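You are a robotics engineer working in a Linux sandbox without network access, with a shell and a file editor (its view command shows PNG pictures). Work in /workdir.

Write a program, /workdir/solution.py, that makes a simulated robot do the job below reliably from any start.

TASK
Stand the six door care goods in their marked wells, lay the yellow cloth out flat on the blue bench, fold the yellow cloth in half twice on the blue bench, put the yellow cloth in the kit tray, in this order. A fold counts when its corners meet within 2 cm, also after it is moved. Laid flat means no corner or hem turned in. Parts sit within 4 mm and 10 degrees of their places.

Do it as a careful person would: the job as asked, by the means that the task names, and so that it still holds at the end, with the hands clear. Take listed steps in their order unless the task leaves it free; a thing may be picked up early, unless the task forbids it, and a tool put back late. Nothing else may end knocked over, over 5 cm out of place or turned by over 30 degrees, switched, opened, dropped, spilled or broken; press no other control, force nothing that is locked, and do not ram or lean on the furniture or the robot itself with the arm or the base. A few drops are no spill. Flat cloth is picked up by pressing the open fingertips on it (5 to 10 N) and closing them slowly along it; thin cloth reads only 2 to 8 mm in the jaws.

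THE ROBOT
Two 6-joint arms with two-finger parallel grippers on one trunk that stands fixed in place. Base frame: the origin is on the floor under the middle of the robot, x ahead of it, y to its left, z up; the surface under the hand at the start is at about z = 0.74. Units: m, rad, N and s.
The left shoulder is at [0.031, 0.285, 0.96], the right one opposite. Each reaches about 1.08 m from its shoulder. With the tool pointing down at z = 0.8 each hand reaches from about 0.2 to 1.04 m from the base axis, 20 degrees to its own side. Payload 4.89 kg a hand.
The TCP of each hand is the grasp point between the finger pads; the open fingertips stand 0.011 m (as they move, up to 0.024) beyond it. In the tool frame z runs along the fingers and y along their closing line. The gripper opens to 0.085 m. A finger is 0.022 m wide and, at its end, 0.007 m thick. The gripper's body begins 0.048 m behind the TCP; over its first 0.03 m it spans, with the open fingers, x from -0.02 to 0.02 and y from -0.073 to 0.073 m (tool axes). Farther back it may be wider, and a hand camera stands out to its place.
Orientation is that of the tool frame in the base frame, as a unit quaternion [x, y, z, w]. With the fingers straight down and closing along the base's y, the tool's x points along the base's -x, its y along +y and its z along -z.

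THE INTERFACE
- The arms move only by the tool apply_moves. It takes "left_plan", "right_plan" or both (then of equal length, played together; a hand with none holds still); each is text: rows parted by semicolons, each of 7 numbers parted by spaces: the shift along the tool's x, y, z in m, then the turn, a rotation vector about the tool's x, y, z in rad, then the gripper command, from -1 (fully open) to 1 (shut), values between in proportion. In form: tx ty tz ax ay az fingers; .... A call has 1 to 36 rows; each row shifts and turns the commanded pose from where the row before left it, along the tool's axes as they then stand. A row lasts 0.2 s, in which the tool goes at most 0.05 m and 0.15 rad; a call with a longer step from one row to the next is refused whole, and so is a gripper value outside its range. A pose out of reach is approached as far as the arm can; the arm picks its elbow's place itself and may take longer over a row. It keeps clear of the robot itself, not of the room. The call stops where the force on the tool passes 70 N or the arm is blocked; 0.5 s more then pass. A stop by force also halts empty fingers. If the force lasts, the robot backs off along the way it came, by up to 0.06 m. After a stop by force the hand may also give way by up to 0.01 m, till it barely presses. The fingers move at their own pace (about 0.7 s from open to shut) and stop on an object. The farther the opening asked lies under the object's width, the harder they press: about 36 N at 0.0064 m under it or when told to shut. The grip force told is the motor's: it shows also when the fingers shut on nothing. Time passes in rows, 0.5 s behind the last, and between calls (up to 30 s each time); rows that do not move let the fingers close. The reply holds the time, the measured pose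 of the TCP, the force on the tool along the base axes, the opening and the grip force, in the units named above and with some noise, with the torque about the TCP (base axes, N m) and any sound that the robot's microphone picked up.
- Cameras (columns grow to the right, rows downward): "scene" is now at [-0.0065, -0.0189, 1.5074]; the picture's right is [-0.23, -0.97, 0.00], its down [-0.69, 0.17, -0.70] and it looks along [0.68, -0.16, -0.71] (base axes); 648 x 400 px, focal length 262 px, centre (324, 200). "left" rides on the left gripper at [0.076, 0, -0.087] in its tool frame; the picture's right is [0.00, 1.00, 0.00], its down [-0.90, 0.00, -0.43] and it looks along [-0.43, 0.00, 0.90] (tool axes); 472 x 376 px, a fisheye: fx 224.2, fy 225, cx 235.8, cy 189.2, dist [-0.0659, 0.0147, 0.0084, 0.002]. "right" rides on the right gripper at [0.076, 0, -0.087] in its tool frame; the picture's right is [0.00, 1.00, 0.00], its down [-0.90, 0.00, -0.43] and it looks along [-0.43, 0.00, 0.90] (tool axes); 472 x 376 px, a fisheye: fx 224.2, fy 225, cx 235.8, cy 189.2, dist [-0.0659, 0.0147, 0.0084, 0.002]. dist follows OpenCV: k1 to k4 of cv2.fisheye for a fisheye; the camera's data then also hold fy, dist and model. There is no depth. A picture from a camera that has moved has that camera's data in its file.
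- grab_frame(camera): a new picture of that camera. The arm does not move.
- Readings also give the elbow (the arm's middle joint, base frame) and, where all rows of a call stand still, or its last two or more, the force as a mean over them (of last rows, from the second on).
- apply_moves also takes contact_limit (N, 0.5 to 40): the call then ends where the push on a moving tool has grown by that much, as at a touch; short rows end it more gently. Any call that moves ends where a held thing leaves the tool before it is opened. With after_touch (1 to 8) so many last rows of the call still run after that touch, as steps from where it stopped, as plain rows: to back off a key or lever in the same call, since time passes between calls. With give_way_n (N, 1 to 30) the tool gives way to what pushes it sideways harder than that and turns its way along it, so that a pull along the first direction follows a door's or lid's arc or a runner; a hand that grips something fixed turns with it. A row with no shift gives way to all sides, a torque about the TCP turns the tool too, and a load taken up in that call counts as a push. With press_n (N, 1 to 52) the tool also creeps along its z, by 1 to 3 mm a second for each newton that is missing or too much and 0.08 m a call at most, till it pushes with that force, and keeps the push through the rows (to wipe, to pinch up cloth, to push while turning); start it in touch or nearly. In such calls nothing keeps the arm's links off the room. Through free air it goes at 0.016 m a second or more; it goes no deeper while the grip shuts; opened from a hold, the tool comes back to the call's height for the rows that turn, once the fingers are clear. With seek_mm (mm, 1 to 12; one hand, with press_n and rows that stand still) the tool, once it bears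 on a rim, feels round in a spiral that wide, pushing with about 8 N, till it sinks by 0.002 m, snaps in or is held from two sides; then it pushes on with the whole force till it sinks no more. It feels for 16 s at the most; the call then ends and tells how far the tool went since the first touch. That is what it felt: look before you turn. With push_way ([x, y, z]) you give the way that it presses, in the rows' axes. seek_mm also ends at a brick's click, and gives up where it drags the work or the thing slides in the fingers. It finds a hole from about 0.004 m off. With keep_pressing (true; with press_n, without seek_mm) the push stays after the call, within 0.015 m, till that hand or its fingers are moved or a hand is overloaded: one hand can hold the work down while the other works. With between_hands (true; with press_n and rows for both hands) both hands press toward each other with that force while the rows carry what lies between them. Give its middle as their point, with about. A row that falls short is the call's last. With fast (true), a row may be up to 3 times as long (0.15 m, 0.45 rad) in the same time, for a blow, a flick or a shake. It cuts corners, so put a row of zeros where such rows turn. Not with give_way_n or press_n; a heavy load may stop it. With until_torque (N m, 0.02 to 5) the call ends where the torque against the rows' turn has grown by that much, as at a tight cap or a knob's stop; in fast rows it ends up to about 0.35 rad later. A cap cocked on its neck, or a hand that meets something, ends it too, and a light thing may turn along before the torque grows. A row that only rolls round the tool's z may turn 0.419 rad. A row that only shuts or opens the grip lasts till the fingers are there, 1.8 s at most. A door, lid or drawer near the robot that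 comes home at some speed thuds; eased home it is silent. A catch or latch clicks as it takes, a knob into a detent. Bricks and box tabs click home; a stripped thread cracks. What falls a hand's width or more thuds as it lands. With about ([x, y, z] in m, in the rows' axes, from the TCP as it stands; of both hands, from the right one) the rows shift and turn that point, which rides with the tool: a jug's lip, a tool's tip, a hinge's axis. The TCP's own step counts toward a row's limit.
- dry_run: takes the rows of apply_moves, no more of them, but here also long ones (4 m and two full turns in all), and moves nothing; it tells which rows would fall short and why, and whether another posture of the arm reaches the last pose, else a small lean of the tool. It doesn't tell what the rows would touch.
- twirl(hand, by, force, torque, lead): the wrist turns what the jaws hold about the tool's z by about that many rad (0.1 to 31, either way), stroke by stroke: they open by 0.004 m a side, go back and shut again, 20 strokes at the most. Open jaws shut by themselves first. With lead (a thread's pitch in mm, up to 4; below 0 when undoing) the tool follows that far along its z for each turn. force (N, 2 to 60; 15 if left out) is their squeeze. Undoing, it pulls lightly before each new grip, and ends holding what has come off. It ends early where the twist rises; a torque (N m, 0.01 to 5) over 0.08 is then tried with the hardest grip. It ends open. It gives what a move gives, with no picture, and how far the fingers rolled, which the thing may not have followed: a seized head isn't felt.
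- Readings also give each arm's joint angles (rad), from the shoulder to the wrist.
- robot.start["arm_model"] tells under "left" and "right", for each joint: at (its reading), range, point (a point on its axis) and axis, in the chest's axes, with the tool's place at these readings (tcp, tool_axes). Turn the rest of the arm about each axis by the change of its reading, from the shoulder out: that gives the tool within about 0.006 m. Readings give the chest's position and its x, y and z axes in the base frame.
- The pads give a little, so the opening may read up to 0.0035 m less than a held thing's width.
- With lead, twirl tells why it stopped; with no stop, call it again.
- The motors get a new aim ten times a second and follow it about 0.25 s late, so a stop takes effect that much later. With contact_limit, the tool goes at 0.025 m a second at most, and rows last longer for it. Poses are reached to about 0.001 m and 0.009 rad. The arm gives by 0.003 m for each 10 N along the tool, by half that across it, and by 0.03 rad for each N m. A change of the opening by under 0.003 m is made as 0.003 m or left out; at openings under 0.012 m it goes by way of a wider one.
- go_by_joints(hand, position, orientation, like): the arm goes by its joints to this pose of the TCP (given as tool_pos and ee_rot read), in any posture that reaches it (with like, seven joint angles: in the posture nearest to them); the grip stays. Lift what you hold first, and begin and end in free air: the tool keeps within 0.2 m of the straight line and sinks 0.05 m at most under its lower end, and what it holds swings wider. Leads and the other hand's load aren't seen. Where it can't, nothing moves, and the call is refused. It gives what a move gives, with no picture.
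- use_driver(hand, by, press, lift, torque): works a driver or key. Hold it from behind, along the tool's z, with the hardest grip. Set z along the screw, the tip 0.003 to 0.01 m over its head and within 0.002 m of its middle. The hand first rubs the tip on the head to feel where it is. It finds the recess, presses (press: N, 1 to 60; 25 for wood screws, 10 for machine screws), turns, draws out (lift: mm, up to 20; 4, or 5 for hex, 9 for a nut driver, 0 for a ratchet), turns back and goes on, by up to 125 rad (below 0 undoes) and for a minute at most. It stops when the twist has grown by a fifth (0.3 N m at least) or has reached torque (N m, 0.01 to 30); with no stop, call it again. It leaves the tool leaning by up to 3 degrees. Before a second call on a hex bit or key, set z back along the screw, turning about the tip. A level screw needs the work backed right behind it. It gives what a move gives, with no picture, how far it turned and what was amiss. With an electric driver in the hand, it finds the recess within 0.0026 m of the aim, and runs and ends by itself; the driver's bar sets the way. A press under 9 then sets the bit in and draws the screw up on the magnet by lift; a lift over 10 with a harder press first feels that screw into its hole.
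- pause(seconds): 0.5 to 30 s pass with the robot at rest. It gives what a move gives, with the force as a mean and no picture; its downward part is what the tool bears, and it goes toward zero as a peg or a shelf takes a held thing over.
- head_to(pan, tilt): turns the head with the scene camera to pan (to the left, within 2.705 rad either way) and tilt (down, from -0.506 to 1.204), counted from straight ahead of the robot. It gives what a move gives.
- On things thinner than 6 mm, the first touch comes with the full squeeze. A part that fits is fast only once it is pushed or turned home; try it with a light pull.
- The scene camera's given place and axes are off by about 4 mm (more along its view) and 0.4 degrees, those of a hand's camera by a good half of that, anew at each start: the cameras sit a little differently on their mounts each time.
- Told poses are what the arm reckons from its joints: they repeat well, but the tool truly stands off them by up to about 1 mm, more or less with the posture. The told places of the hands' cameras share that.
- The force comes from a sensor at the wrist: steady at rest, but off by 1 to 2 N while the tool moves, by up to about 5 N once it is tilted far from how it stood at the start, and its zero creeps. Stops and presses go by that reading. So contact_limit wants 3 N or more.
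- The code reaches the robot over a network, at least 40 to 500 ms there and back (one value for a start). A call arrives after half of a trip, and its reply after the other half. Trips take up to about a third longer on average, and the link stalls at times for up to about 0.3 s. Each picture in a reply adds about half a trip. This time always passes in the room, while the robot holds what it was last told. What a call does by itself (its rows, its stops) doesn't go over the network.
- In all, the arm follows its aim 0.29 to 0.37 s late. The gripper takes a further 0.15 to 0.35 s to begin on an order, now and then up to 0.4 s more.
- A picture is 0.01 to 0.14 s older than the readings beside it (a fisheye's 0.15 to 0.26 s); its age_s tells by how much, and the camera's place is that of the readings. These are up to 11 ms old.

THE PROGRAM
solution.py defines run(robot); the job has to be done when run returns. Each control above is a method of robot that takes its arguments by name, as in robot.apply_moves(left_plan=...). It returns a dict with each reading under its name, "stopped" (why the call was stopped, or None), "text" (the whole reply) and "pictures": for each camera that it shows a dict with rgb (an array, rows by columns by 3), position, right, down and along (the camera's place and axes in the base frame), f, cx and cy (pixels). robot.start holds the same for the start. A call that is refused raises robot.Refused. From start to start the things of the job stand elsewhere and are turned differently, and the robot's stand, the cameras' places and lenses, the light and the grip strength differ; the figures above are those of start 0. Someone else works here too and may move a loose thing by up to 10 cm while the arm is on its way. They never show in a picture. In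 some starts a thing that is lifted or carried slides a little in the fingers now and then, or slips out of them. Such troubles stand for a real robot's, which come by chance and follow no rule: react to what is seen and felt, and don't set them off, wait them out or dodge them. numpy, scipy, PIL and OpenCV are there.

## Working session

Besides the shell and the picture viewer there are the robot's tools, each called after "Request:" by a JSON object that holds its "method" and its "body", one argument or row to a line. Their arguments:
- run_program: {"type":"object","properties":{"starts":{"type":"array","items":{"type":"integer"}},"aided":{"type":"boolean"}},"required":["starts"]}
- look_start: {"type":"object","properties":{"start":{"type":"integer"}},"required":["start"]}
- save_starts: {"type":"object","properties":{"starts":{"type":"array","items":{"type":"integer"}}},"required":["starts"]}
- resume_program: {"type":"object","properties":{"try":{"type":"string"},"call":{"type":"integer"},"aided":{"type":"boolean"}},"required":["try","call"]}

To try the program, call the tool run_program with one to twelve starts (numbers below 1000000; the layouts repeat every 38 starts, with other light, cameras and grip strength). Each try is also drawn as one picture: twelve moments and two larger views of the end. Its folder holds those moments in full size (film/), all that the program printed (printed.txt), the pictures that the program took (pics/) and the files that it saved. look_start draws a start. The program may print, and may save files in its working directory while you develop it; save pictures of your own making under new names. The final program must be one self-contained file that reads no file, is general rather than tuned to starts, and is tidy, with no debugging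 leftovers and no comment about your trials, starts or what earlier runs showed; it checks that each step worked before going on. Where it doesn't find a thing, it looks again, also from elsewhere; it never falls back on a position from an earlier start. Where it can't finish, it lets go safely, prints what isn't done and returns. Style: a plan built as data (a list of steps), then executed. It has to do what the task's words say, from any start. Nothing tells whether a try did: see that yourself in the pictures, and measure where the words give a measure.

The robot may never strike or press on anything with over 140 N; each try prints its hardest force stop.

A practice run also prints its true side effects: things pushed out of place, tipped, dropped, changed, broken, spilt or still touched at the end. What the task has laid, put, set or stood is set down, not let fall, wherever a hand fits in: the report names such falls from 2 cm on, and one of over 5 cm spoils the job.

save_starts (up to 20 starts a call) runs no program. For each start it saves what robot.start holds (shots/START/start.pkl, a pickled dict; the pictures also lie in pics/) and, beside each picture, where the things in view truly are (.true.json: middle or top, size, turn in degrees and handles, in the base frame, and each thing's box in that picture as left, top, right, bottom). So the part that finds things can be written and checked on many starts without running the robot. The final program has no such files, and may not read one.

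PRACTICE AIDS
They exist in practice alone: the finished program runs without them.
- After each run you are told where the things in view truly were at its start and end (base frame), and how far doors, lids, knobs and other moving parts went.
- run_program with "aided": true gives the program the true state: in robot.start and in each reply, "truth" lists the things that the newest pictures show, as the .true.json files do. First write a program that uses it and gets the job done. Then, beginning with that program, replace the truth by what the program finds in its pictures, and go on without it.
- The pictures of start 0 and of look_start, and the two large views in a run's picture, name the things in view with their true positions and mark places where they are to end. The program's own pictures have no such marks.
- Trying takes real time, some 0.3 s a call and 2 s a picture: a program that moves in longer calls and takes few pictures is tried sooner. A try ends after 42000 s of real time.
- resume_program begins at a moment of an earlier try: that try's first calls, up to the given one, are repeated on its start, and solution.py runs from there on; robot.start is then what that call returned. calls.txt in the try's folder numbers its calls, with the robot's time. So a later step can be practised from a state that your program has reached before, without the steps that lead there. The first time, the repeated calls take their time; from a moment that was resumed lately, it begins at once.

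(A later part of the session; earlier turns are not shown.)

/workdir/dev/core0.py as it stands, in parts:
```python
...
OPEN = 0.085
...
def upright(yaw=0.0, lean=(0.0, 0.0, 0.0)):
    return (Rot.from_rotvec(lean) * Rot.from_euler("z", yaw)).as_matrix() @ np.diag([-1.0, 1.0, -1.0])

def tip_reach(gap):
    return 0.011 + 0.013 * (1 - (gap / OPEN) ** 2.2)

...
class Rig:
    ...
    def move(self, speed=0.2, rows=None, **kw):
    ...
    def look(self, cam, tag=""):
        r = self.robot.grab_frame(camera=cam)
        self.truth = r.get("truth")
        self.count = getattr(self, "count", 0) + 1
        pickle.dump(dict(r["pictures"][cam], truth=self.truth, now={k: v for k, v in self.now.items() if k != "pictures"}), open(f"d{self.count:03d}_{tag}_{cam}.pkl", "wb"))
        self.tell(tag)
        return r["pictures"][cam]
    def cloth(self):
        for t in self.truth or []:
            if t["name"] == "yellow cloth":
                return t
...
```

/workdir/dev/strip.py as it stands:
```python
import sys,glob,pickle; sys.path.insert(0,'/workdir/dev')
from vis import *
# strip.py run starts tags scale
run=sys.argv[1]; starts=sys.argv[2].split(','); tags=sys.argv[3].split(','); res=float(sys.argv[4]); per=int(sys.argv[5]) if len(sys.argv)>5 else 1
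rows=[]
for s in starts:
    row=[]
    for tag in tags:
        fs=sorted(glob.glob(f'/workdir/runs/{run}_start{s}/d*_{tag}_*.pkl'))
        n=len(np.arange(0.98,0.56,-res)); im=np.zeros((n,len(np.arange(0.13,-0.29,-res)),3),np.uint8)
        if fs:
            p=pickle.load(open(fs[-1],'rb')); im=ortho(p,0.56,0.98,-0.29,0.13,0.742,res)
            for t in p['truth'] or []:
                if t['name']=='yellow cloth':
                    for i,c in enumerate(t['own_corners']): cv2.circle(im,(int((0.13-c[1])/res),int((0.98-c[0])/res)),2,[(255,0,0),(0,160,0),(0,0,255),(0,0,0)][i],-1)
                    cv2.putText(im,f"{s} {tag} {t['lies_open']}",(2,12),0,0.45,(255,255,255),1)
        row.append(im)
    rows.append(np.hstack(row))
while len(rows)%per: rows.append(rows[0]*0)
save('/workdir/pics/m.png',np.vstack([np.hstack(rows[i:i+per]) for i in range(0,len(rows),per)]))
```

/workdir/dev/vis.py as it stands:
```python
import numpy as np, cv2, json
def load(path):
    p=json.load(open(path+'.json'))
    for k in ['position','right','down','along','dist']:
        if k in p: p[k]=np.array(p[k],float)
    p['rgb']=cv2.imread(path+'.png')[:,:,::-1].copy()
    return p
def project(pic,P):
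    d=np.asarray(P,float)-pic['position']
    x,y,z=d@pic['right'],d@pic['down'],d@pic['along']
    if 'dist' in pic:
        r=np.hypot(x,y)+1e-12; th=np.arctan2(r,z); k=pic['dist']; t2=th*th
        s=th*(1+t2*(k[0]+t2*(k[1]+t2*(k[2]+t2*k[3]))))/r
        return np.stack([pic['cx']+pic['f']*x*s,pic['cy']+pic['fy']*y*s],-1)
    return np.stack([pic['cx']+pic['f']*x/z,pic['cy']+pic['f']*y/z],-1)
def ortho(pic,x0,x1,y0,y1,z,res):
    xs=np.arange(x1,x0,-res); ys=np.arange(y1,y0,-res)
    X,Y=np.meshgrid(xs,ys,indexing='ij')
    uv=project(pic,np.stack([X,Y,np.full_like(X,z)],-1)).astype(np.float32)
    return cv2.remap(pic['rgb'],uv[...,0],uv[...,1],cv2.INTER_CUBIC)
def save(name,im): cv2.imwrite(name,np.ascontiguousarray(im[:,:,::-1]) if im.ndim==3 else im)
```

View /workdir/pics/m.png

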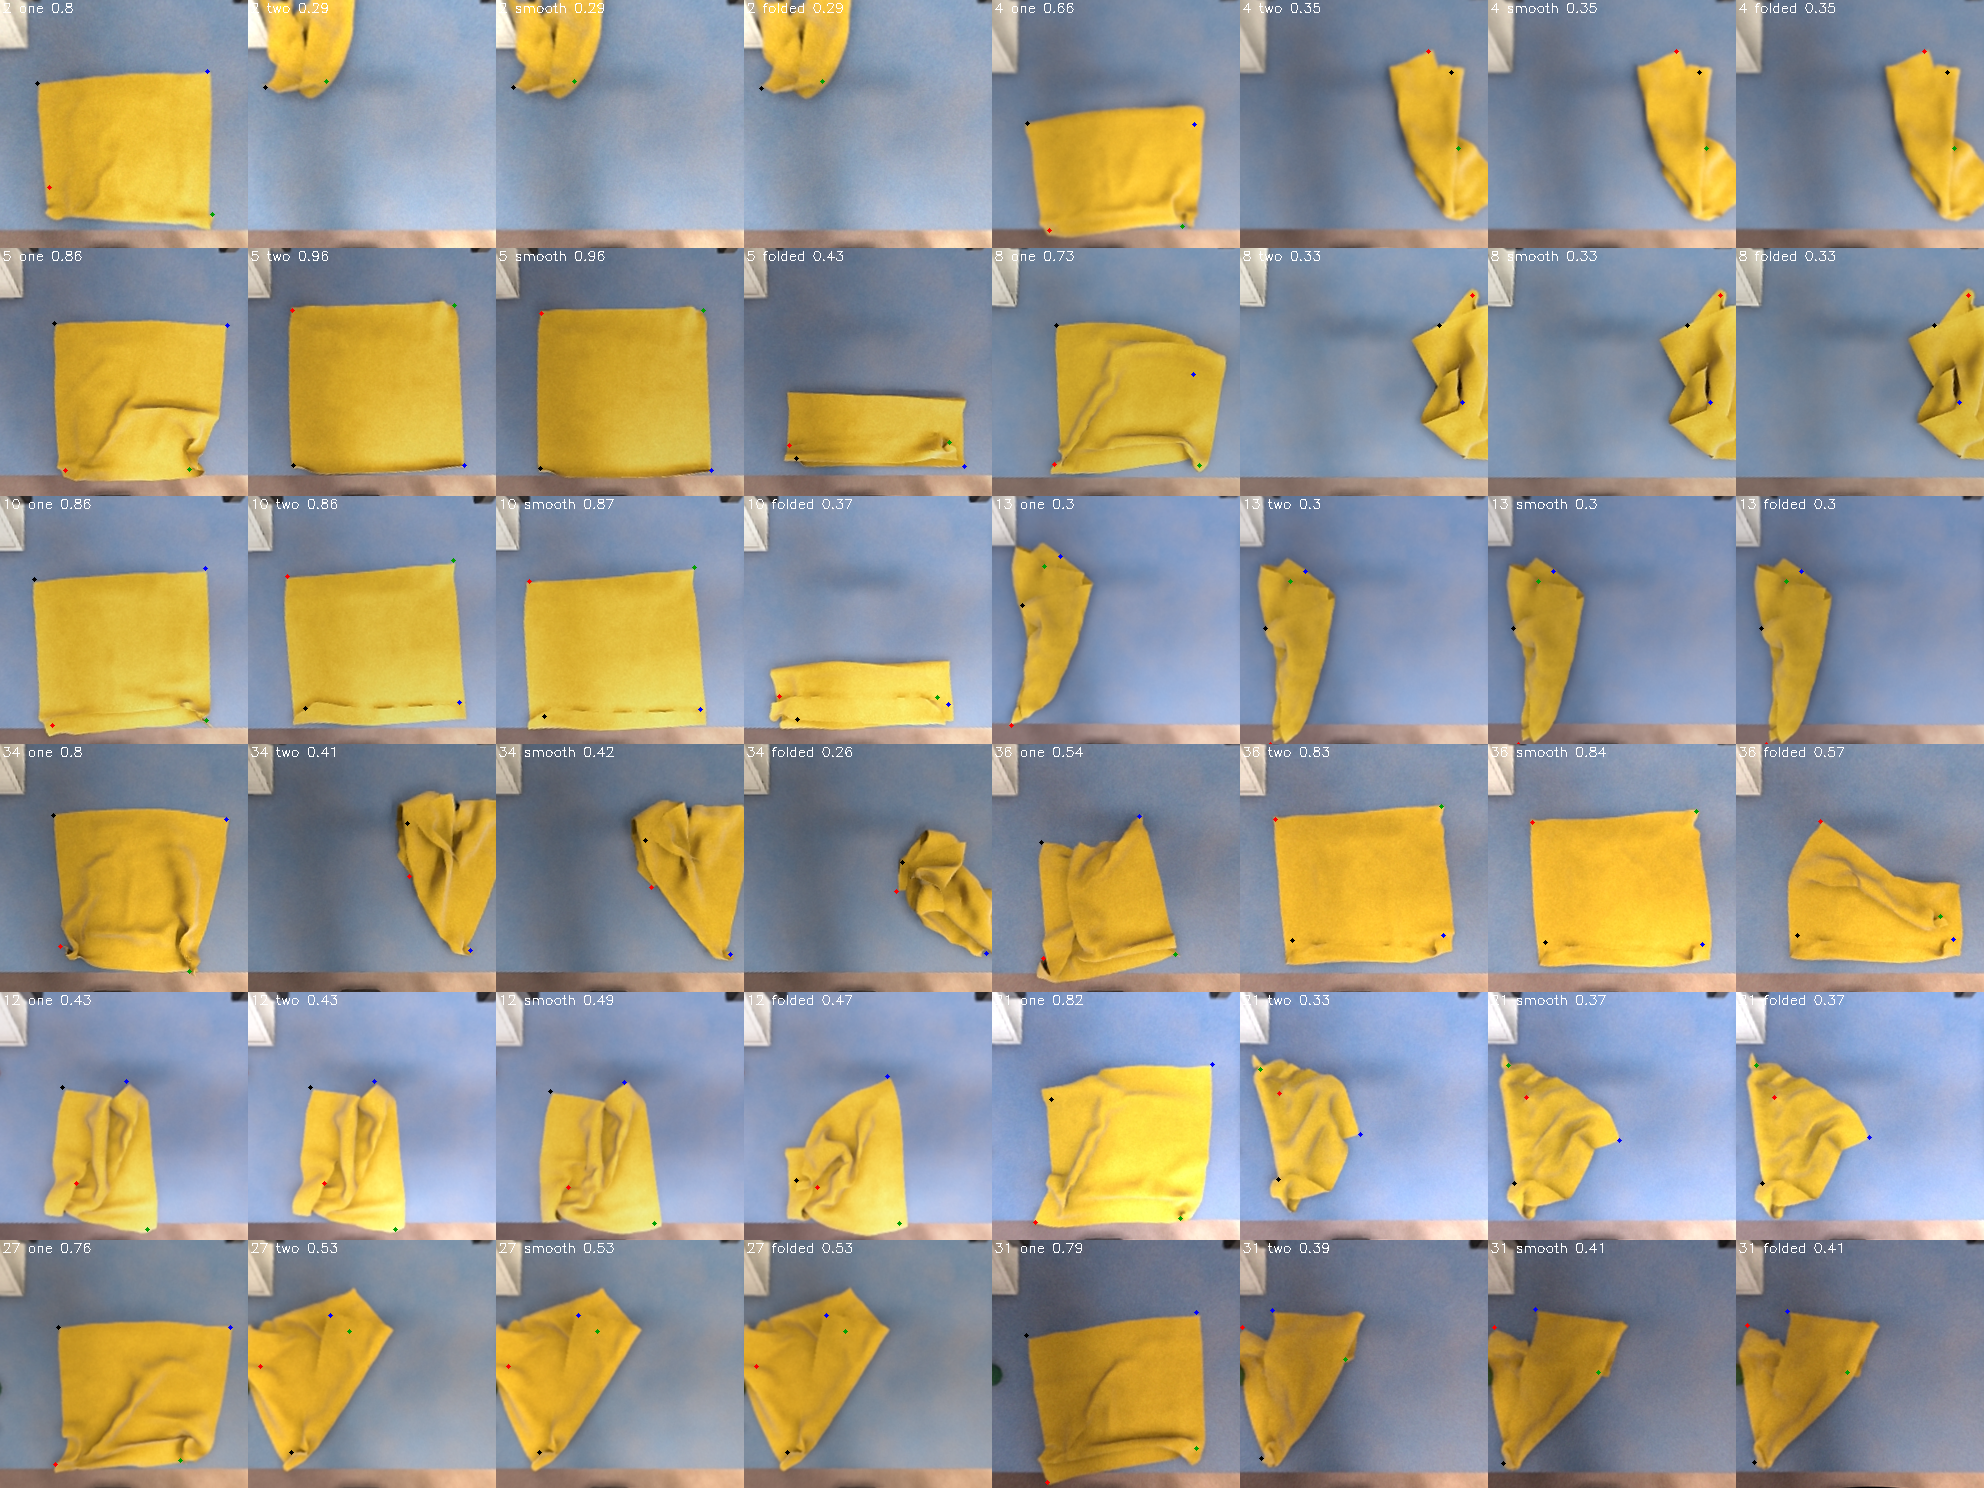

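```bash
cd /workdir; for s in 2 4 5 8 10 34 21 27 31; do echo == $s $(grep VARIANT runs/006_start$s/log.txt); sed -n '/CLOTH one/,/half width/p' runs/006_start$s/log.txt | sed -E 's/err \[[^]]*\] [0-9.]+//; s/\{.stopped.: .(.{0,75}).*/\1/; s/ +/ /g' | awk '/CLOTH one/ || /CLOTH pinched/ || NR>9' | cut -c1-175; done
```

```text
== 2 VARIANT 0 ('x', 0.03, 0.008, 0.012) 0
CLOTH one ([[0.662, 0.046, 0.741], [0.615, -0.231, 0.741], [0.859, -0.223, 0.741], [0.838, 0.066, 0.741]], 0.759, 0.8)
 t=58.7 l [0.831 0.0537 0.7652] w=0.0011 F=[-0.8 -1.7 5.9] g=16.8 {'press_n': 7} (27s)
 t=58.7 r [ 0.8513 -0.2108 0.765 ] w=0.0000 F=[-0.1 0.3 6. ] g=15.1 {'press_n': 7} (27s)
CLOTH pinched ([[0.663, 0.046, 0.743], [0.623, -0.232, 0.741], [0.865, -0.222, 0.74], [0.842, 0.062, 0.741]], 0.755, 0.81)
 t=61.9 l [0.8799 0.0337 1.0862] w=0.0008 F=[ 1.4 -0.9 -1.1] g=16.2 (30s)
 t=61.9 r [ 0.8805 -0.2148 1.0866] w=0.0000 F=[ 0.8 0.4 -0.1] g=15.4 (30s)
 t=64.0 l [0.8794 0.0651 1.0902] w=0.0008 F=[ 0.9 -0.8 -1. ] g=15.8 {'contact_limit': 3} (21s)
 t=64.0 r [ 0.88 -0.2448 1.0897] w=0.0000 F=[0.9 0.3 0.1] g=15.8 {'contact_limit': 3} (21s)
CLOTH taut ([[0.934, 0.047, 0.8], [0.802, -0.033, 0.741], [0.928, 0.088, 0.84], [0.917, 0.064, 1.077]], 1.077, 0.2)
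half width 0.152 [0.0008, 0.0]
== 4 VARIANT 1 ('x', 0.03, 0.02, 0.012) 0
CLOTH one ([[0.589, 0.033, 0.717], [0.595, -0.194, 0.753], [0.768, -0.214, 0.741], [0.77, 0.069, 0.741]], 0.768, 0.66)
 t=67.2 l [0.7512 0.0571 0.7661] w=0.0000 F=[0.3 1. 8.1] g=19.5 {'press_n': 7} (137s)
 t=67.2 r [ 0.748 -0.2013 0.7653] w=0.0015 F=[-1.2 -0.1 6.8] g=32.5 {'press_n': 7} (137s)
CLOTH pinched ([[0.591, 0.025, 0.703], [0.602, -0.2, 0.76], [0.776, -0.22, 0.741], [0.761, 0.068, 0.74]], 0.765, 0.64)
 t=71.0 l [0.8796 0.0346 1.0848] w=0.0000 F=[-0.5 -0.7 -0.9] g=19.0 (48s)
 t=71.0 r [ 0.881 -0.2166 1.0862] w=0.0015 F=[-1.3 0.4 -2.1] g=33.1 (48s)
 t=73.4 l [0.8796 0.0656 1.0902] w=0.0000 F=[-0.6 -0.2 -1.1] g=19.9 {'contact_limit': 3} (20s)
 t=73.4 r [ 0.8794 -0.245 1.0903] w=0.0015 F=[-0.8 1.1 -1.4] g=32.4 {'contact_limit': 3} (20s)
CLOTH taut ([[0.872, -0.181, 0.774], [0.897, -0.269, 0.916], [0.894, -0.283, 0.986], [0.88, -0.207, 0.808]], 1.077, 0.16)
half width 0.152 [0.0, 0.0015]
== 5 VARIANT 2 ('x', 0.045, 0.012, 0.012) 0
CLOTH one ([[0.601, 0.018, 0.741], [0.604, -0.192, 0.75], [0.849, -0.256, 0.741], [0.851, 0.038, 0.741]], 0.77, 0.86)
 t=69.2 l [0.8393 0.0268 0.7647] w=0.0019 F=[-0.6 -1.4 6.8] g=11.8 {'press_n': 7} (132s)
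 t=69.2 r [ 0.8381 -0.2425 0.7651] w=0.0019 F=[ 0.8 -0.4 6.6] g=11.8 {'press_n': 7} (132s)
CLOTH pinched ([[0.607, 0.027, 0.741], [0.597, -0.224, 0.759], [0.839, -0.254, 0.742], [0.839, 0.031, 0.74]], 0.759, 0.89)
 t=73.0 l [0.8804 0.036 1.0853] w=0.0019 F=[-0.4 0.1 0.3] g=12.1 (49s)
 t=73.0 r [ 0.8808 -0.2167 1.0847] w=0.0019 F=[-1.1 -1.5 -0.6] g=11.5 (49s)
 t=74.7 l [0.8804 0.0495 1.088 ] w=0.0019 F=[-0.6 -1.3 0.3] g=12.3 {'contact_limit': 3} stopped in row 1 (right hand): the force on the tool changed by as much as 
 t=74.7 r [ 0.8804 -0.2295 1.0876] w=0.0019 F=[-1. -0.2 -0.8] g=11.5 {'contact_limit': 3} stopped in row 1 (right hand): the force on the tool changed by as much as 
CLOTH taut ([[0.907, 0.046, 0.814], [0.877, -0.209, 0.813], [0.892, -0.241, 1.068], [0.891, 0.053, 1.067]], 1.08, 0.06)
half width 0.1365 [0.0019, 0.0019]
== 8 VARIANT 3 ('y', 0.03, 0.012, 0.008) 0
CLOTH one ([[0.612, 0.024, 0.747], [0.611, -0.222, 0.741], [0.765, -0.213, 0.741], [0.849, 0.021, 0.741]], 0.767, 0.73)
 t=63.9 l [0.838 0.0125 0.7657] w=0.0000 F=[-0.2 -0.6 7.5] g=32.4 {'press_n': 7} (39s)
 t=63.9 r [ 0.7536 -0.2073 0.7651] w=0.0014 F=[-0.7 -1.1 7. ] g=39.7 {'press_n': 7} (39s)
CLOTH pinched ([[0.609, 0.015, 0.746], [0.597, -0.235, 0.743], [0.781, -0.205, 0.741], [0.849, 0.017, 0.74]], 0.772, 0.75)
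 t=67.5 l [0.8799 0.0145 1.0856] w=0.0000 F=[0.2 0.2 0.1] g=32.5 (49s)
 t=67.5 r [ 0.8805 -0.1946 1.0859] w=0.0014 F=[-1.6 2.1 2.1] g=40.1 (49s)
 t=70.5 l [0.8799 0.0649 1.0906] w=0.0000 F=[-0.3 0. 0.4] g=32.4 {'contact_limit': 3} (44s)
 t=70.5 r [ 0.8805 -0.2452 1.0901] w=0.0014 F=[-1.9 2.2 2.6] g=39.7 {'contact_limit': 3} (44s)
CLOTH taut ([[0.898, -0.261, 0.773], [0.894, -0.303, 0.883], [0.933, -0.284, 1.047], [0.937, -0.217, 0.836]], 1.094, 0.1)
half width 0.152 [0.0, 0.0014]
== 10 VARIANT 4 ('d', 0.035, 0.012, 0.012) 0
CLOTH one ([[0.59, 0.041, 0.741], [0.598, -0.221, 0.762], [0.856, -0.219, 0.741], [0.838, 0.072, 0.742]], 0.767, 0.86)
 t=63.8 l [0.826 0.0573 0.7649] w=0.0019 F=[-0.8 -4. 8.4] g=16.2 {'press_n': 7} (98s)
 t=63.8 r [ 0.8443 -0.203 0.7656] w=0.0019 F=[0. 5.9 6.1] g=15.3 {'press_n': 7} (98s)
CLOTH pinched ([[0.582, 0.045, 0.724], [0.598, -0.223, 0.758], [0.843, -0.204, 0.747], [0.826, 0.057, 0.74]], 0.763, 0.89)
 t=66.8 l [0.8811 0.0353 1.0853] w=0.0019 F=[-0.5 0.9 -0.5] g=16.9 (35s)
 t=66.8 r [ 0.8802 -0.2143 1.0871] w=0.0015 F=[-0.7 -1.2 0.5] g=14.8 (35s)
 t=68.1 l [0.8807 0.0397 1.0859] w=0.0019 F=[-0.7 -1.2 0.1] g=15.7 {'contact_limit': 3} stopped in row 1 (right hand): the force on the tool changed by as much as 
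 t=68.1 r [ 0.881 -0.2195 1.0876] w=0.0015 F=[-0.5 1.9 0.9] g=14.6 {'contact_limit': 3} stopped in row 1 (right hand): the force on the tool changed by as much as 
CLOTH taut ([[0.884, 0.043, 0.807], [0.875, -0.23, 0.796], [0.889, -0.221, 1.071], [0.892, 0.04, 1.065]], 1.081, 0.13)
half width 0.1266 [0.0019, 0.0015]
== 34 VARIANT 6 ('x', 0.03, 0.008, 0.012) 1
CLOTH one ([[0.635, 0.027, 0.741], [0.594, -0.192, 0.77], [0.851, -0.255, 0.741], [0.858, 0.039, 0.741]], 0.776, 0.8)
 t=61.0 l [0.8507 0.0264 0.765 ] w=0.0000 F=[-0.9 -1.2 6.8] g=19.2 {'press_n': 7} (36s)
 t=61.0 r [ 0.8435 -0.2424 0.765 ] w=0.0017 F=[1.1 1.5 6.8] g=24.1 {'press_n': 7} (36s)
CLOTH pinched ([[0.638, 0.028, 0.741], [0.586, -0.223, 0.754], [0.843, -0.252, 0.741], [0.865, 0.036, 0.741]], 0.761, 0.84)
 t=64.3 l [0.881 0.0357 1.0859] w=0.0000 F=[-0.1 -0.7 0.1] g=19.4 (38s)
 t=64.3 r [ 0.8808 -0.2148 1.0861] w=0.0017 F=[ 0.7 0.2 -0.4] g=24.6 (38s)
 t=66.5 l [0.88 0.0642 1.0902] w=0.0000 F=[-0.1 -0.6 0.4] g=19.9 {'contact_limit': 3} (22s)
 t=66.5 r [ 0.8804 -0.2442 1.0895] w=0.0017 F=[-0.1 0.1 -0.6] g=23.9 {'contact_limit': 3} (22s)
CLOTH taut ([[0.806, -0.123, 0.741], [0.953, -0.245, 0.808], [0.891, -0.252, 1.059], [0.955, -0.23, 0.823]], 1.073, 0.14)
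half width 0.152 [0.0, 0.0017]
== 21 VARIANT 9 ('y', 0.03, 0.012, 0.008) 1
CLOTH one ([[0.589, 0.056, 0.748], [0.595, -0.19, 0.757], [0.856, -0.245, 0.741], [0.797, 0.029, 0.741]], 0.764, 0.82)
 t=53.7 l [0.7851 0.0195 0.7657] w=0.0020 F=[-0.5 -2.2 7.4] g=25.9 {'press_n': 7} (40s)
 t=53.7 r [ 0.8454 -0.2353 0.7654] w=0.0008 F=[-0.6 1.7 6.5] g=33.8 {'press_n': 7} (40s)
CLOTH pinched ([[0.579, 0.056, 0.746], [0.594, -0.19, 0.757], [0.855, -0.237, 0.74], [0.818, 0.034, 0.741]], 0.762, 0.83)
 t=56.7 l [0.8795 0.0326 1.0855] w=0.0020 F=[ 1.4 -0.5 -1.7] g=25.7 (34s)
 t=56.7 r [ 0.881 -0.2115 1.0855] w=0.0004 F=[ 0.3 0. -0.8] g=33.7 (34s)
 t=58.2 l [0.8792 0.0405 1.0881] w=0.0020 F=[ 1.3 0. -1.2] g=26.2 {'contact_limit': 3} stopped in row 1 (right hand): the force on the tool changed by as much as 
 t=58.2 r [ 0.8809 -0.2209 1.0875] w=0.0000 F=[0.4 0.2 0.7] g=26.2 {'contact_limit': 3} stopped in row 1 (right hand): the force on the tool changed by as much as 
CLOTH taut ([[0.844, 0.122, 0.865], [0.913, 0.052, 0.741], [0.947, 0.077, 0.835], [0.924, 0.055, 1.094]], 1.095, 0.14)
half width 0.1277 [0.002, 0.0]
== 27 VARIANT 10 ('d', 0.035, 0.012, 0.012) 1
CLOTH one ([[0.598, 0.036, 0.741], [0.605, -0.177, 0.744], [0.832, -0.262, 0.741], [0.831, 0.031, 0.741]], 0.765, 0.76)
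 t=61.0 l [0.8184 0.0173 0.765 ] w=0.0022 F=[-0.4 -4. 6.7] g=17.2 {'press_n': 7} (90s)
 t=61.0 r [ 0.8196 -0.2491 0.7653] w=0.0004 F=[-1.3 2.6 6.7] g=1.9 {'press_n': 7} (90s)
CLOTH pinched ([[0.596, 0.033, 0.741], [0.603, -0.191, 0.761], [0.825, -0.248, 0.74], [0.818, 0.017, 0.74]], 0.777, 0.78)
 t=64.1 l [0.8793 0.0368 1.0863] w=0.0022 F=[ 0.6 0.1 -1.1] g=17.5 (40s)
 t=64.1 r [ 0.8818 -0.2141 1.0858] w=0.0000 F=[-0.6 0.4 -0.9] g=0.1 (40s)
 t=66.2 l [0.8795 0.0643 1.0893] w=0.0022 F=[ 0.7 -0.2 -0.6] g=17.4 {'contact_limit': 3} (25s)
 t=66.2 r [ 0.8797 -0.2449 1.0895] w=0.0000 F=[-0.4 0.5 -0.4] g=0.2 {'contact_limit': 3} (25s)
CLOTH taut ([[0.801, 0.104, 0.824], [0.836, -0.045, 0.749], [0.91, 0.09, 0.843], [0.891, 0.064, 1.068]], 1.085, 0.19)
half width 0.152 [0.0022, 0.0]
== 31 VARIANT 11 ('y', 0.025, 0.012, 0.018) 1
CLOTH one ([[0.568, 0.036, 0.738], [0.625, -0.218, 0.741], [0.857, -0.218, 0.741], [0.817, 0.071, 0.741]], 0.766, 0.79)
 t=54.3 l [0.8051 0.0536 0.7655] w=0.0016 F=[-0.5 -0.2 7.5] g=37.5 {'press_n': 7} (40s)
 t=54.3 r [ 0.8456 -0.2011 0.765 ] w=0.0000 F=[-0.2 0.2 7.3] g=30.5 {'press_n': 7} (40s)
CLOTH pinched ([[0.565, 0.035, 0.738], [0.626, -0.219, 0.741], [0.858, -0.206, 0.74], [0.811, 0.067, 0.74]], 0.766, 0.79)
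 t=57.1 l [0.8798 0.0338 1.0856] w=0.0016 F=[-0.3 1.3 0.7] g=37.5 (32s)
 t=57.1 r [ 0.8809 -0.2118 1.0864] w=0.0000 F=[ 0.3 -0.1 0.1] g=31.1 (32s)
 t=59.1 l [0.8799 0.0648 1.0907] w=0.0016 F=[-0.7 0.8 0.5] g=37.4 {'contact_limit': 3} (21s)
 t=59.1 r [ 0.8803 -0.2448 1.0902] w=0.0000 F=[ 0.2 0.5 -0.1] g=30.6 {'contact_limit': 3} (21s)
CLOTH taut ([[0.904, 0.12, 0.822], [0.856, -0.033, 0.741], [0.873, 0.107, 0.82], [0.896, 0.08, 1.063]], 1.077, 0.21)
half width 0.152 [0.0016, 0.0]
```

```bash
cd /workdir; cat > dev/crop.py <<'E'
import sys,glob,pickle; sys.path.insert(0,'/workdir/dev')
from vis import *
import os
cols=int(sys.argv[1]); sc=float(sys.argv[2]); x0,x1,y0,y1=map(int,sys.argv[3].split(','))
ims=[]
for pat in sys.argv[4:]:
  for f in sorted(glob.glob('/workdir/runs/'+pat)):
    p=pickle.load(open(f,'rb')); im=cv2.resize(p['rgb'][y0:y1,x0:x1],None,fx=sc,fy=sc,interpolation=cv2.INTER_CUBIC)
    im=(255*(im/255.)**0.75).astype(np.uint8)
    cv2.putText(im,f.split('/')[-2].split('start')[-1]+' '+os.path.basename(f)[1:-4],(3,14),0,0.5,(255,0,0),1); ims.append(im)
while len(ims)%cols: ims.append(ims[0]*0)
save('/workdir/pics/m.png',np.vstack([np.hstack(ims[i:i+cols]) for i in range(0,len(ims),cols)]))
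E
python3 dev/crop.py 5 2 156,316,140,330 '006_start5/d*pinched*' '006_start5/d*top_right*' '006_start5/d*landed*' '006_start2/d004*' '006_start4/d004*' '006_start10/d004*' '006_start34/d004*' '006_start21/d004*' '006_start36/d004*'; grep -E "CLOTH|spot|w=" runs/006_start5/log.txt | sed -n '/CLOTH two/,$p' | sed -E 's/err \[[^]]*\] [0-9.]+//; s/ +/ /g' | cut -c1-150 | grep -v " l "
```

```text
CLOTH two ([[0.874, 0.055, 0.753], [0.883, -0.221, 0.741], [0.611, -0.238, 0.755], [0.611, 0.052, 0.754]], 0.755, 0.96)
 t=88.1 r [ 0.6328 -0.2189 0.7687] w=0.0000 F=[-0.5 0. 0.6] g=31.2 (9s)
 t=89.5 r [ 0.633 -0.2187 0.7657] w=0.0000 F=[-0.6 -0.1 0.3] g=31.1 {'press_n': 3} (9s)
 t=90.8 r [ 0.6234 -0.2382 0.7651] w=0.0000 F=[0.5 2.5 3.5] g=31.1 {'press_n': 3} (12s)
 t=92.0 r [ 0.6226 -0.2386 0.8233] w=0.0000 F=[-0.3 -0.1 -0.4] g=31.1 (9s)
 t=95.2 r [ 0.8 -0.0899 1.0179] w=0.0853 F=[-0.5 -0.5 -0.2] g=0.1 (7s)
CLOTH smooth ([[0.869, 0.053, 0.753], [0.874, -0.223, 0.741], [0.602, -0.236, 0.755], [0.605, 0.054, 0.755]], 0.755, 0.96)
spot left [0.857 0.041] lean 0.0
spot right [ 0.862 -0.211] lean 0.0
 t=99.4 r [ 0.7997 -0.2101 0.8983] w=0.0853 F=[-0.3 0. -0.1] g=0.1 (9s)
 t=102.0 r [ 0.8614 -0.2109 0.7657] w=0.0453 F=[-0.3 -0.1 0.4] g=0.0 (11s)
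 t=103.4 r [ 0.8617 -0.2107 0.7626] w=0.0453 F=[-0.6 -0.4 7.5] g=1.8 {'press_n': 7} (10s)
 t=111.1 r [ 0.8619 -0.2102 0.7651] w=0.0019 F=[-0.5 -0.1 7.1] g=40.0 {'press_n': 7} (81s)
CLOTH pinched ([[0.858, 0.052, 0.754], [0.862, -0.213, 0.757], [0.629, -0.244, 0.755], [0.626, 0.046, 0.755]], 0.765, 0.88)
 t=114.3 r [ 0.7373 -0.2108 0.874 ] w=0.0019 F=[-0.4 -0.9 0.2] g=39.9 (30s)
CLOTH top ([[0.739, 0.053, 0.864], [0.74, -0.214, 0.867], [0.631, -0.242, 0.755], [0.625, 0.046, 0.755]], 0.873, 0.5)
CLOTH top ([[0.739, 0.053, 0.864], [0.74, -0.214, 0.867], [0.631, -0.242, 0.755], [0.625, 0.046, 0.755]], 0.873, 0.5)
 t=117.6 r [ 0.6152 -0.2101 0.7718] w=0.0019 F=[-0.2 0.3 0.6] g=39.5 (33s)
CLOTH landed ([[0.617, 0.053, 0.761], [0.616, -0.213, 0.764], [0.605, -0.245, 0.74], [0.624, 0.041, 0.743]], 0.776, 0.43)
 t=120.4 r [ 0.6142 -0.2103 0.8316] w=0.0201 F=[ 0. 0.3 -0.3] g=0.1 (29s)
 t=124.4 r [ 0.7997 -0.0908 1.0212] w=0.0853 F=[-0.6 -0.1 0. ] g=0.1 (12s)
CLOTH folded ([[0.645, 0.052, 0.748], [0.649, -0.22, 0.75], [0.609, -0.244, 0.749], [0.623, 0.04, 0.745]], 0.761, 0.43)
```

View /workdir/pics/m.png

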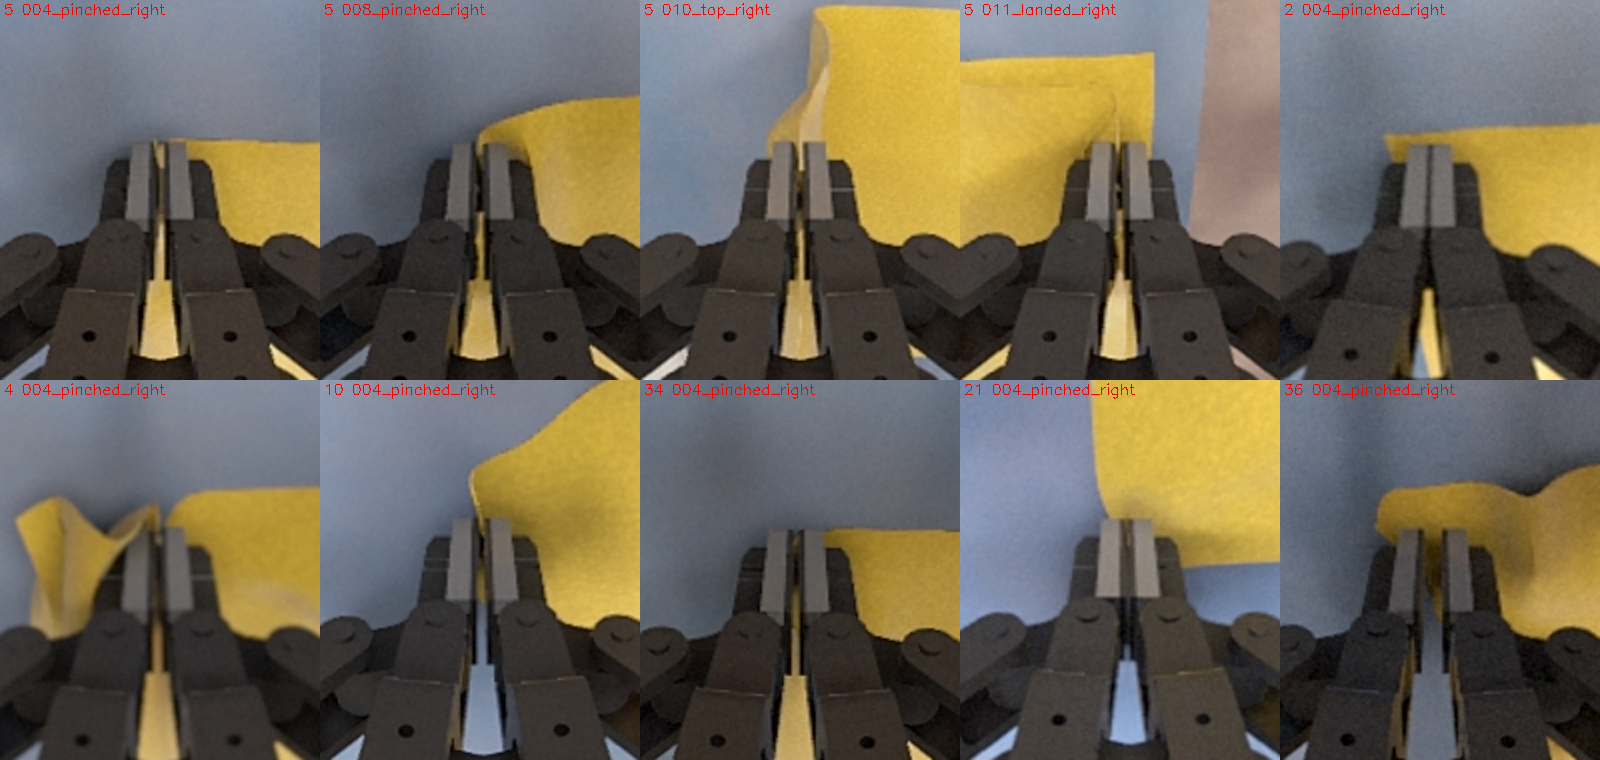

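```bash
cd /workdir
tail -16 runs/006_start5/calls.txt | tr '\n' ';'
cat > dev/exp4.py <<'E'
SIDE = {"left": 1, "right": -1}
YC = -0.09

def pinch(rig, spots, gap, force=7, z=0.74, rows=4):
    rig.move(**{h: [([*xy, z + 0.075], R, gap), ([*xy, z + tip_reach(gap) + 0.010],)] for h, (xy, R) in spots.items()})
    rig.move(**{h: (None,) for h in spots}, rows=4, press_n=force)
    rig.move(**{h: (None, None, 0.0) for h in spots}, rows=rows, press_n=force)

def survey(rig, tag):
    rig.move(left=([0.60, 0.22, 0.98], upright(), OPEN), right=([0.80, YC, 1.02], upright(), OPEN))
    rig.look("right", tag)
    return np.array(rig.cloth()["own_corners"])

def run(robot):
    rig = Rig(robot)
E

```

```text
34 92.0 s apply_moves;35 95.2 s apply_moves;36 95.3 s grab_frame;37 99.4 s apply_moves;38 102.0 s apply_moves;39 103.4 s apply_moves;40 111.1 s apply_moves;41 111.3 s grab_frame;42 114.3 s apply_moves;43 114.5 s grab_frame;44 114.7 s grab_frame;45 117.6 s apply_moves;46 117.7 s grab_frame;47 120.4 s apply_moves;48 124.4 s apply_moves;49 124.5 s grab_frame;
```

```bash
cd /workdir; ls; ls dev; ls runs 2>/dev/null
```

```text
dev
pics
runs
shots
solution.py
start0
summ.py
core0.py
crop.py
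exp1.py
exp2.py
exp3.py
exp4.py
mont.py
strip.py
vis.py
003_start0
004_start4
004_start5
005_start10
005_start13
005_start2
005_start34
005_start36
005_start4
005_start5
005_start8
006_start10
006_start12
006_start13
006_start2
006_start21
006_start27
006_start31
006_start34
006_start36
006_start4
006_start5
006_start8
```

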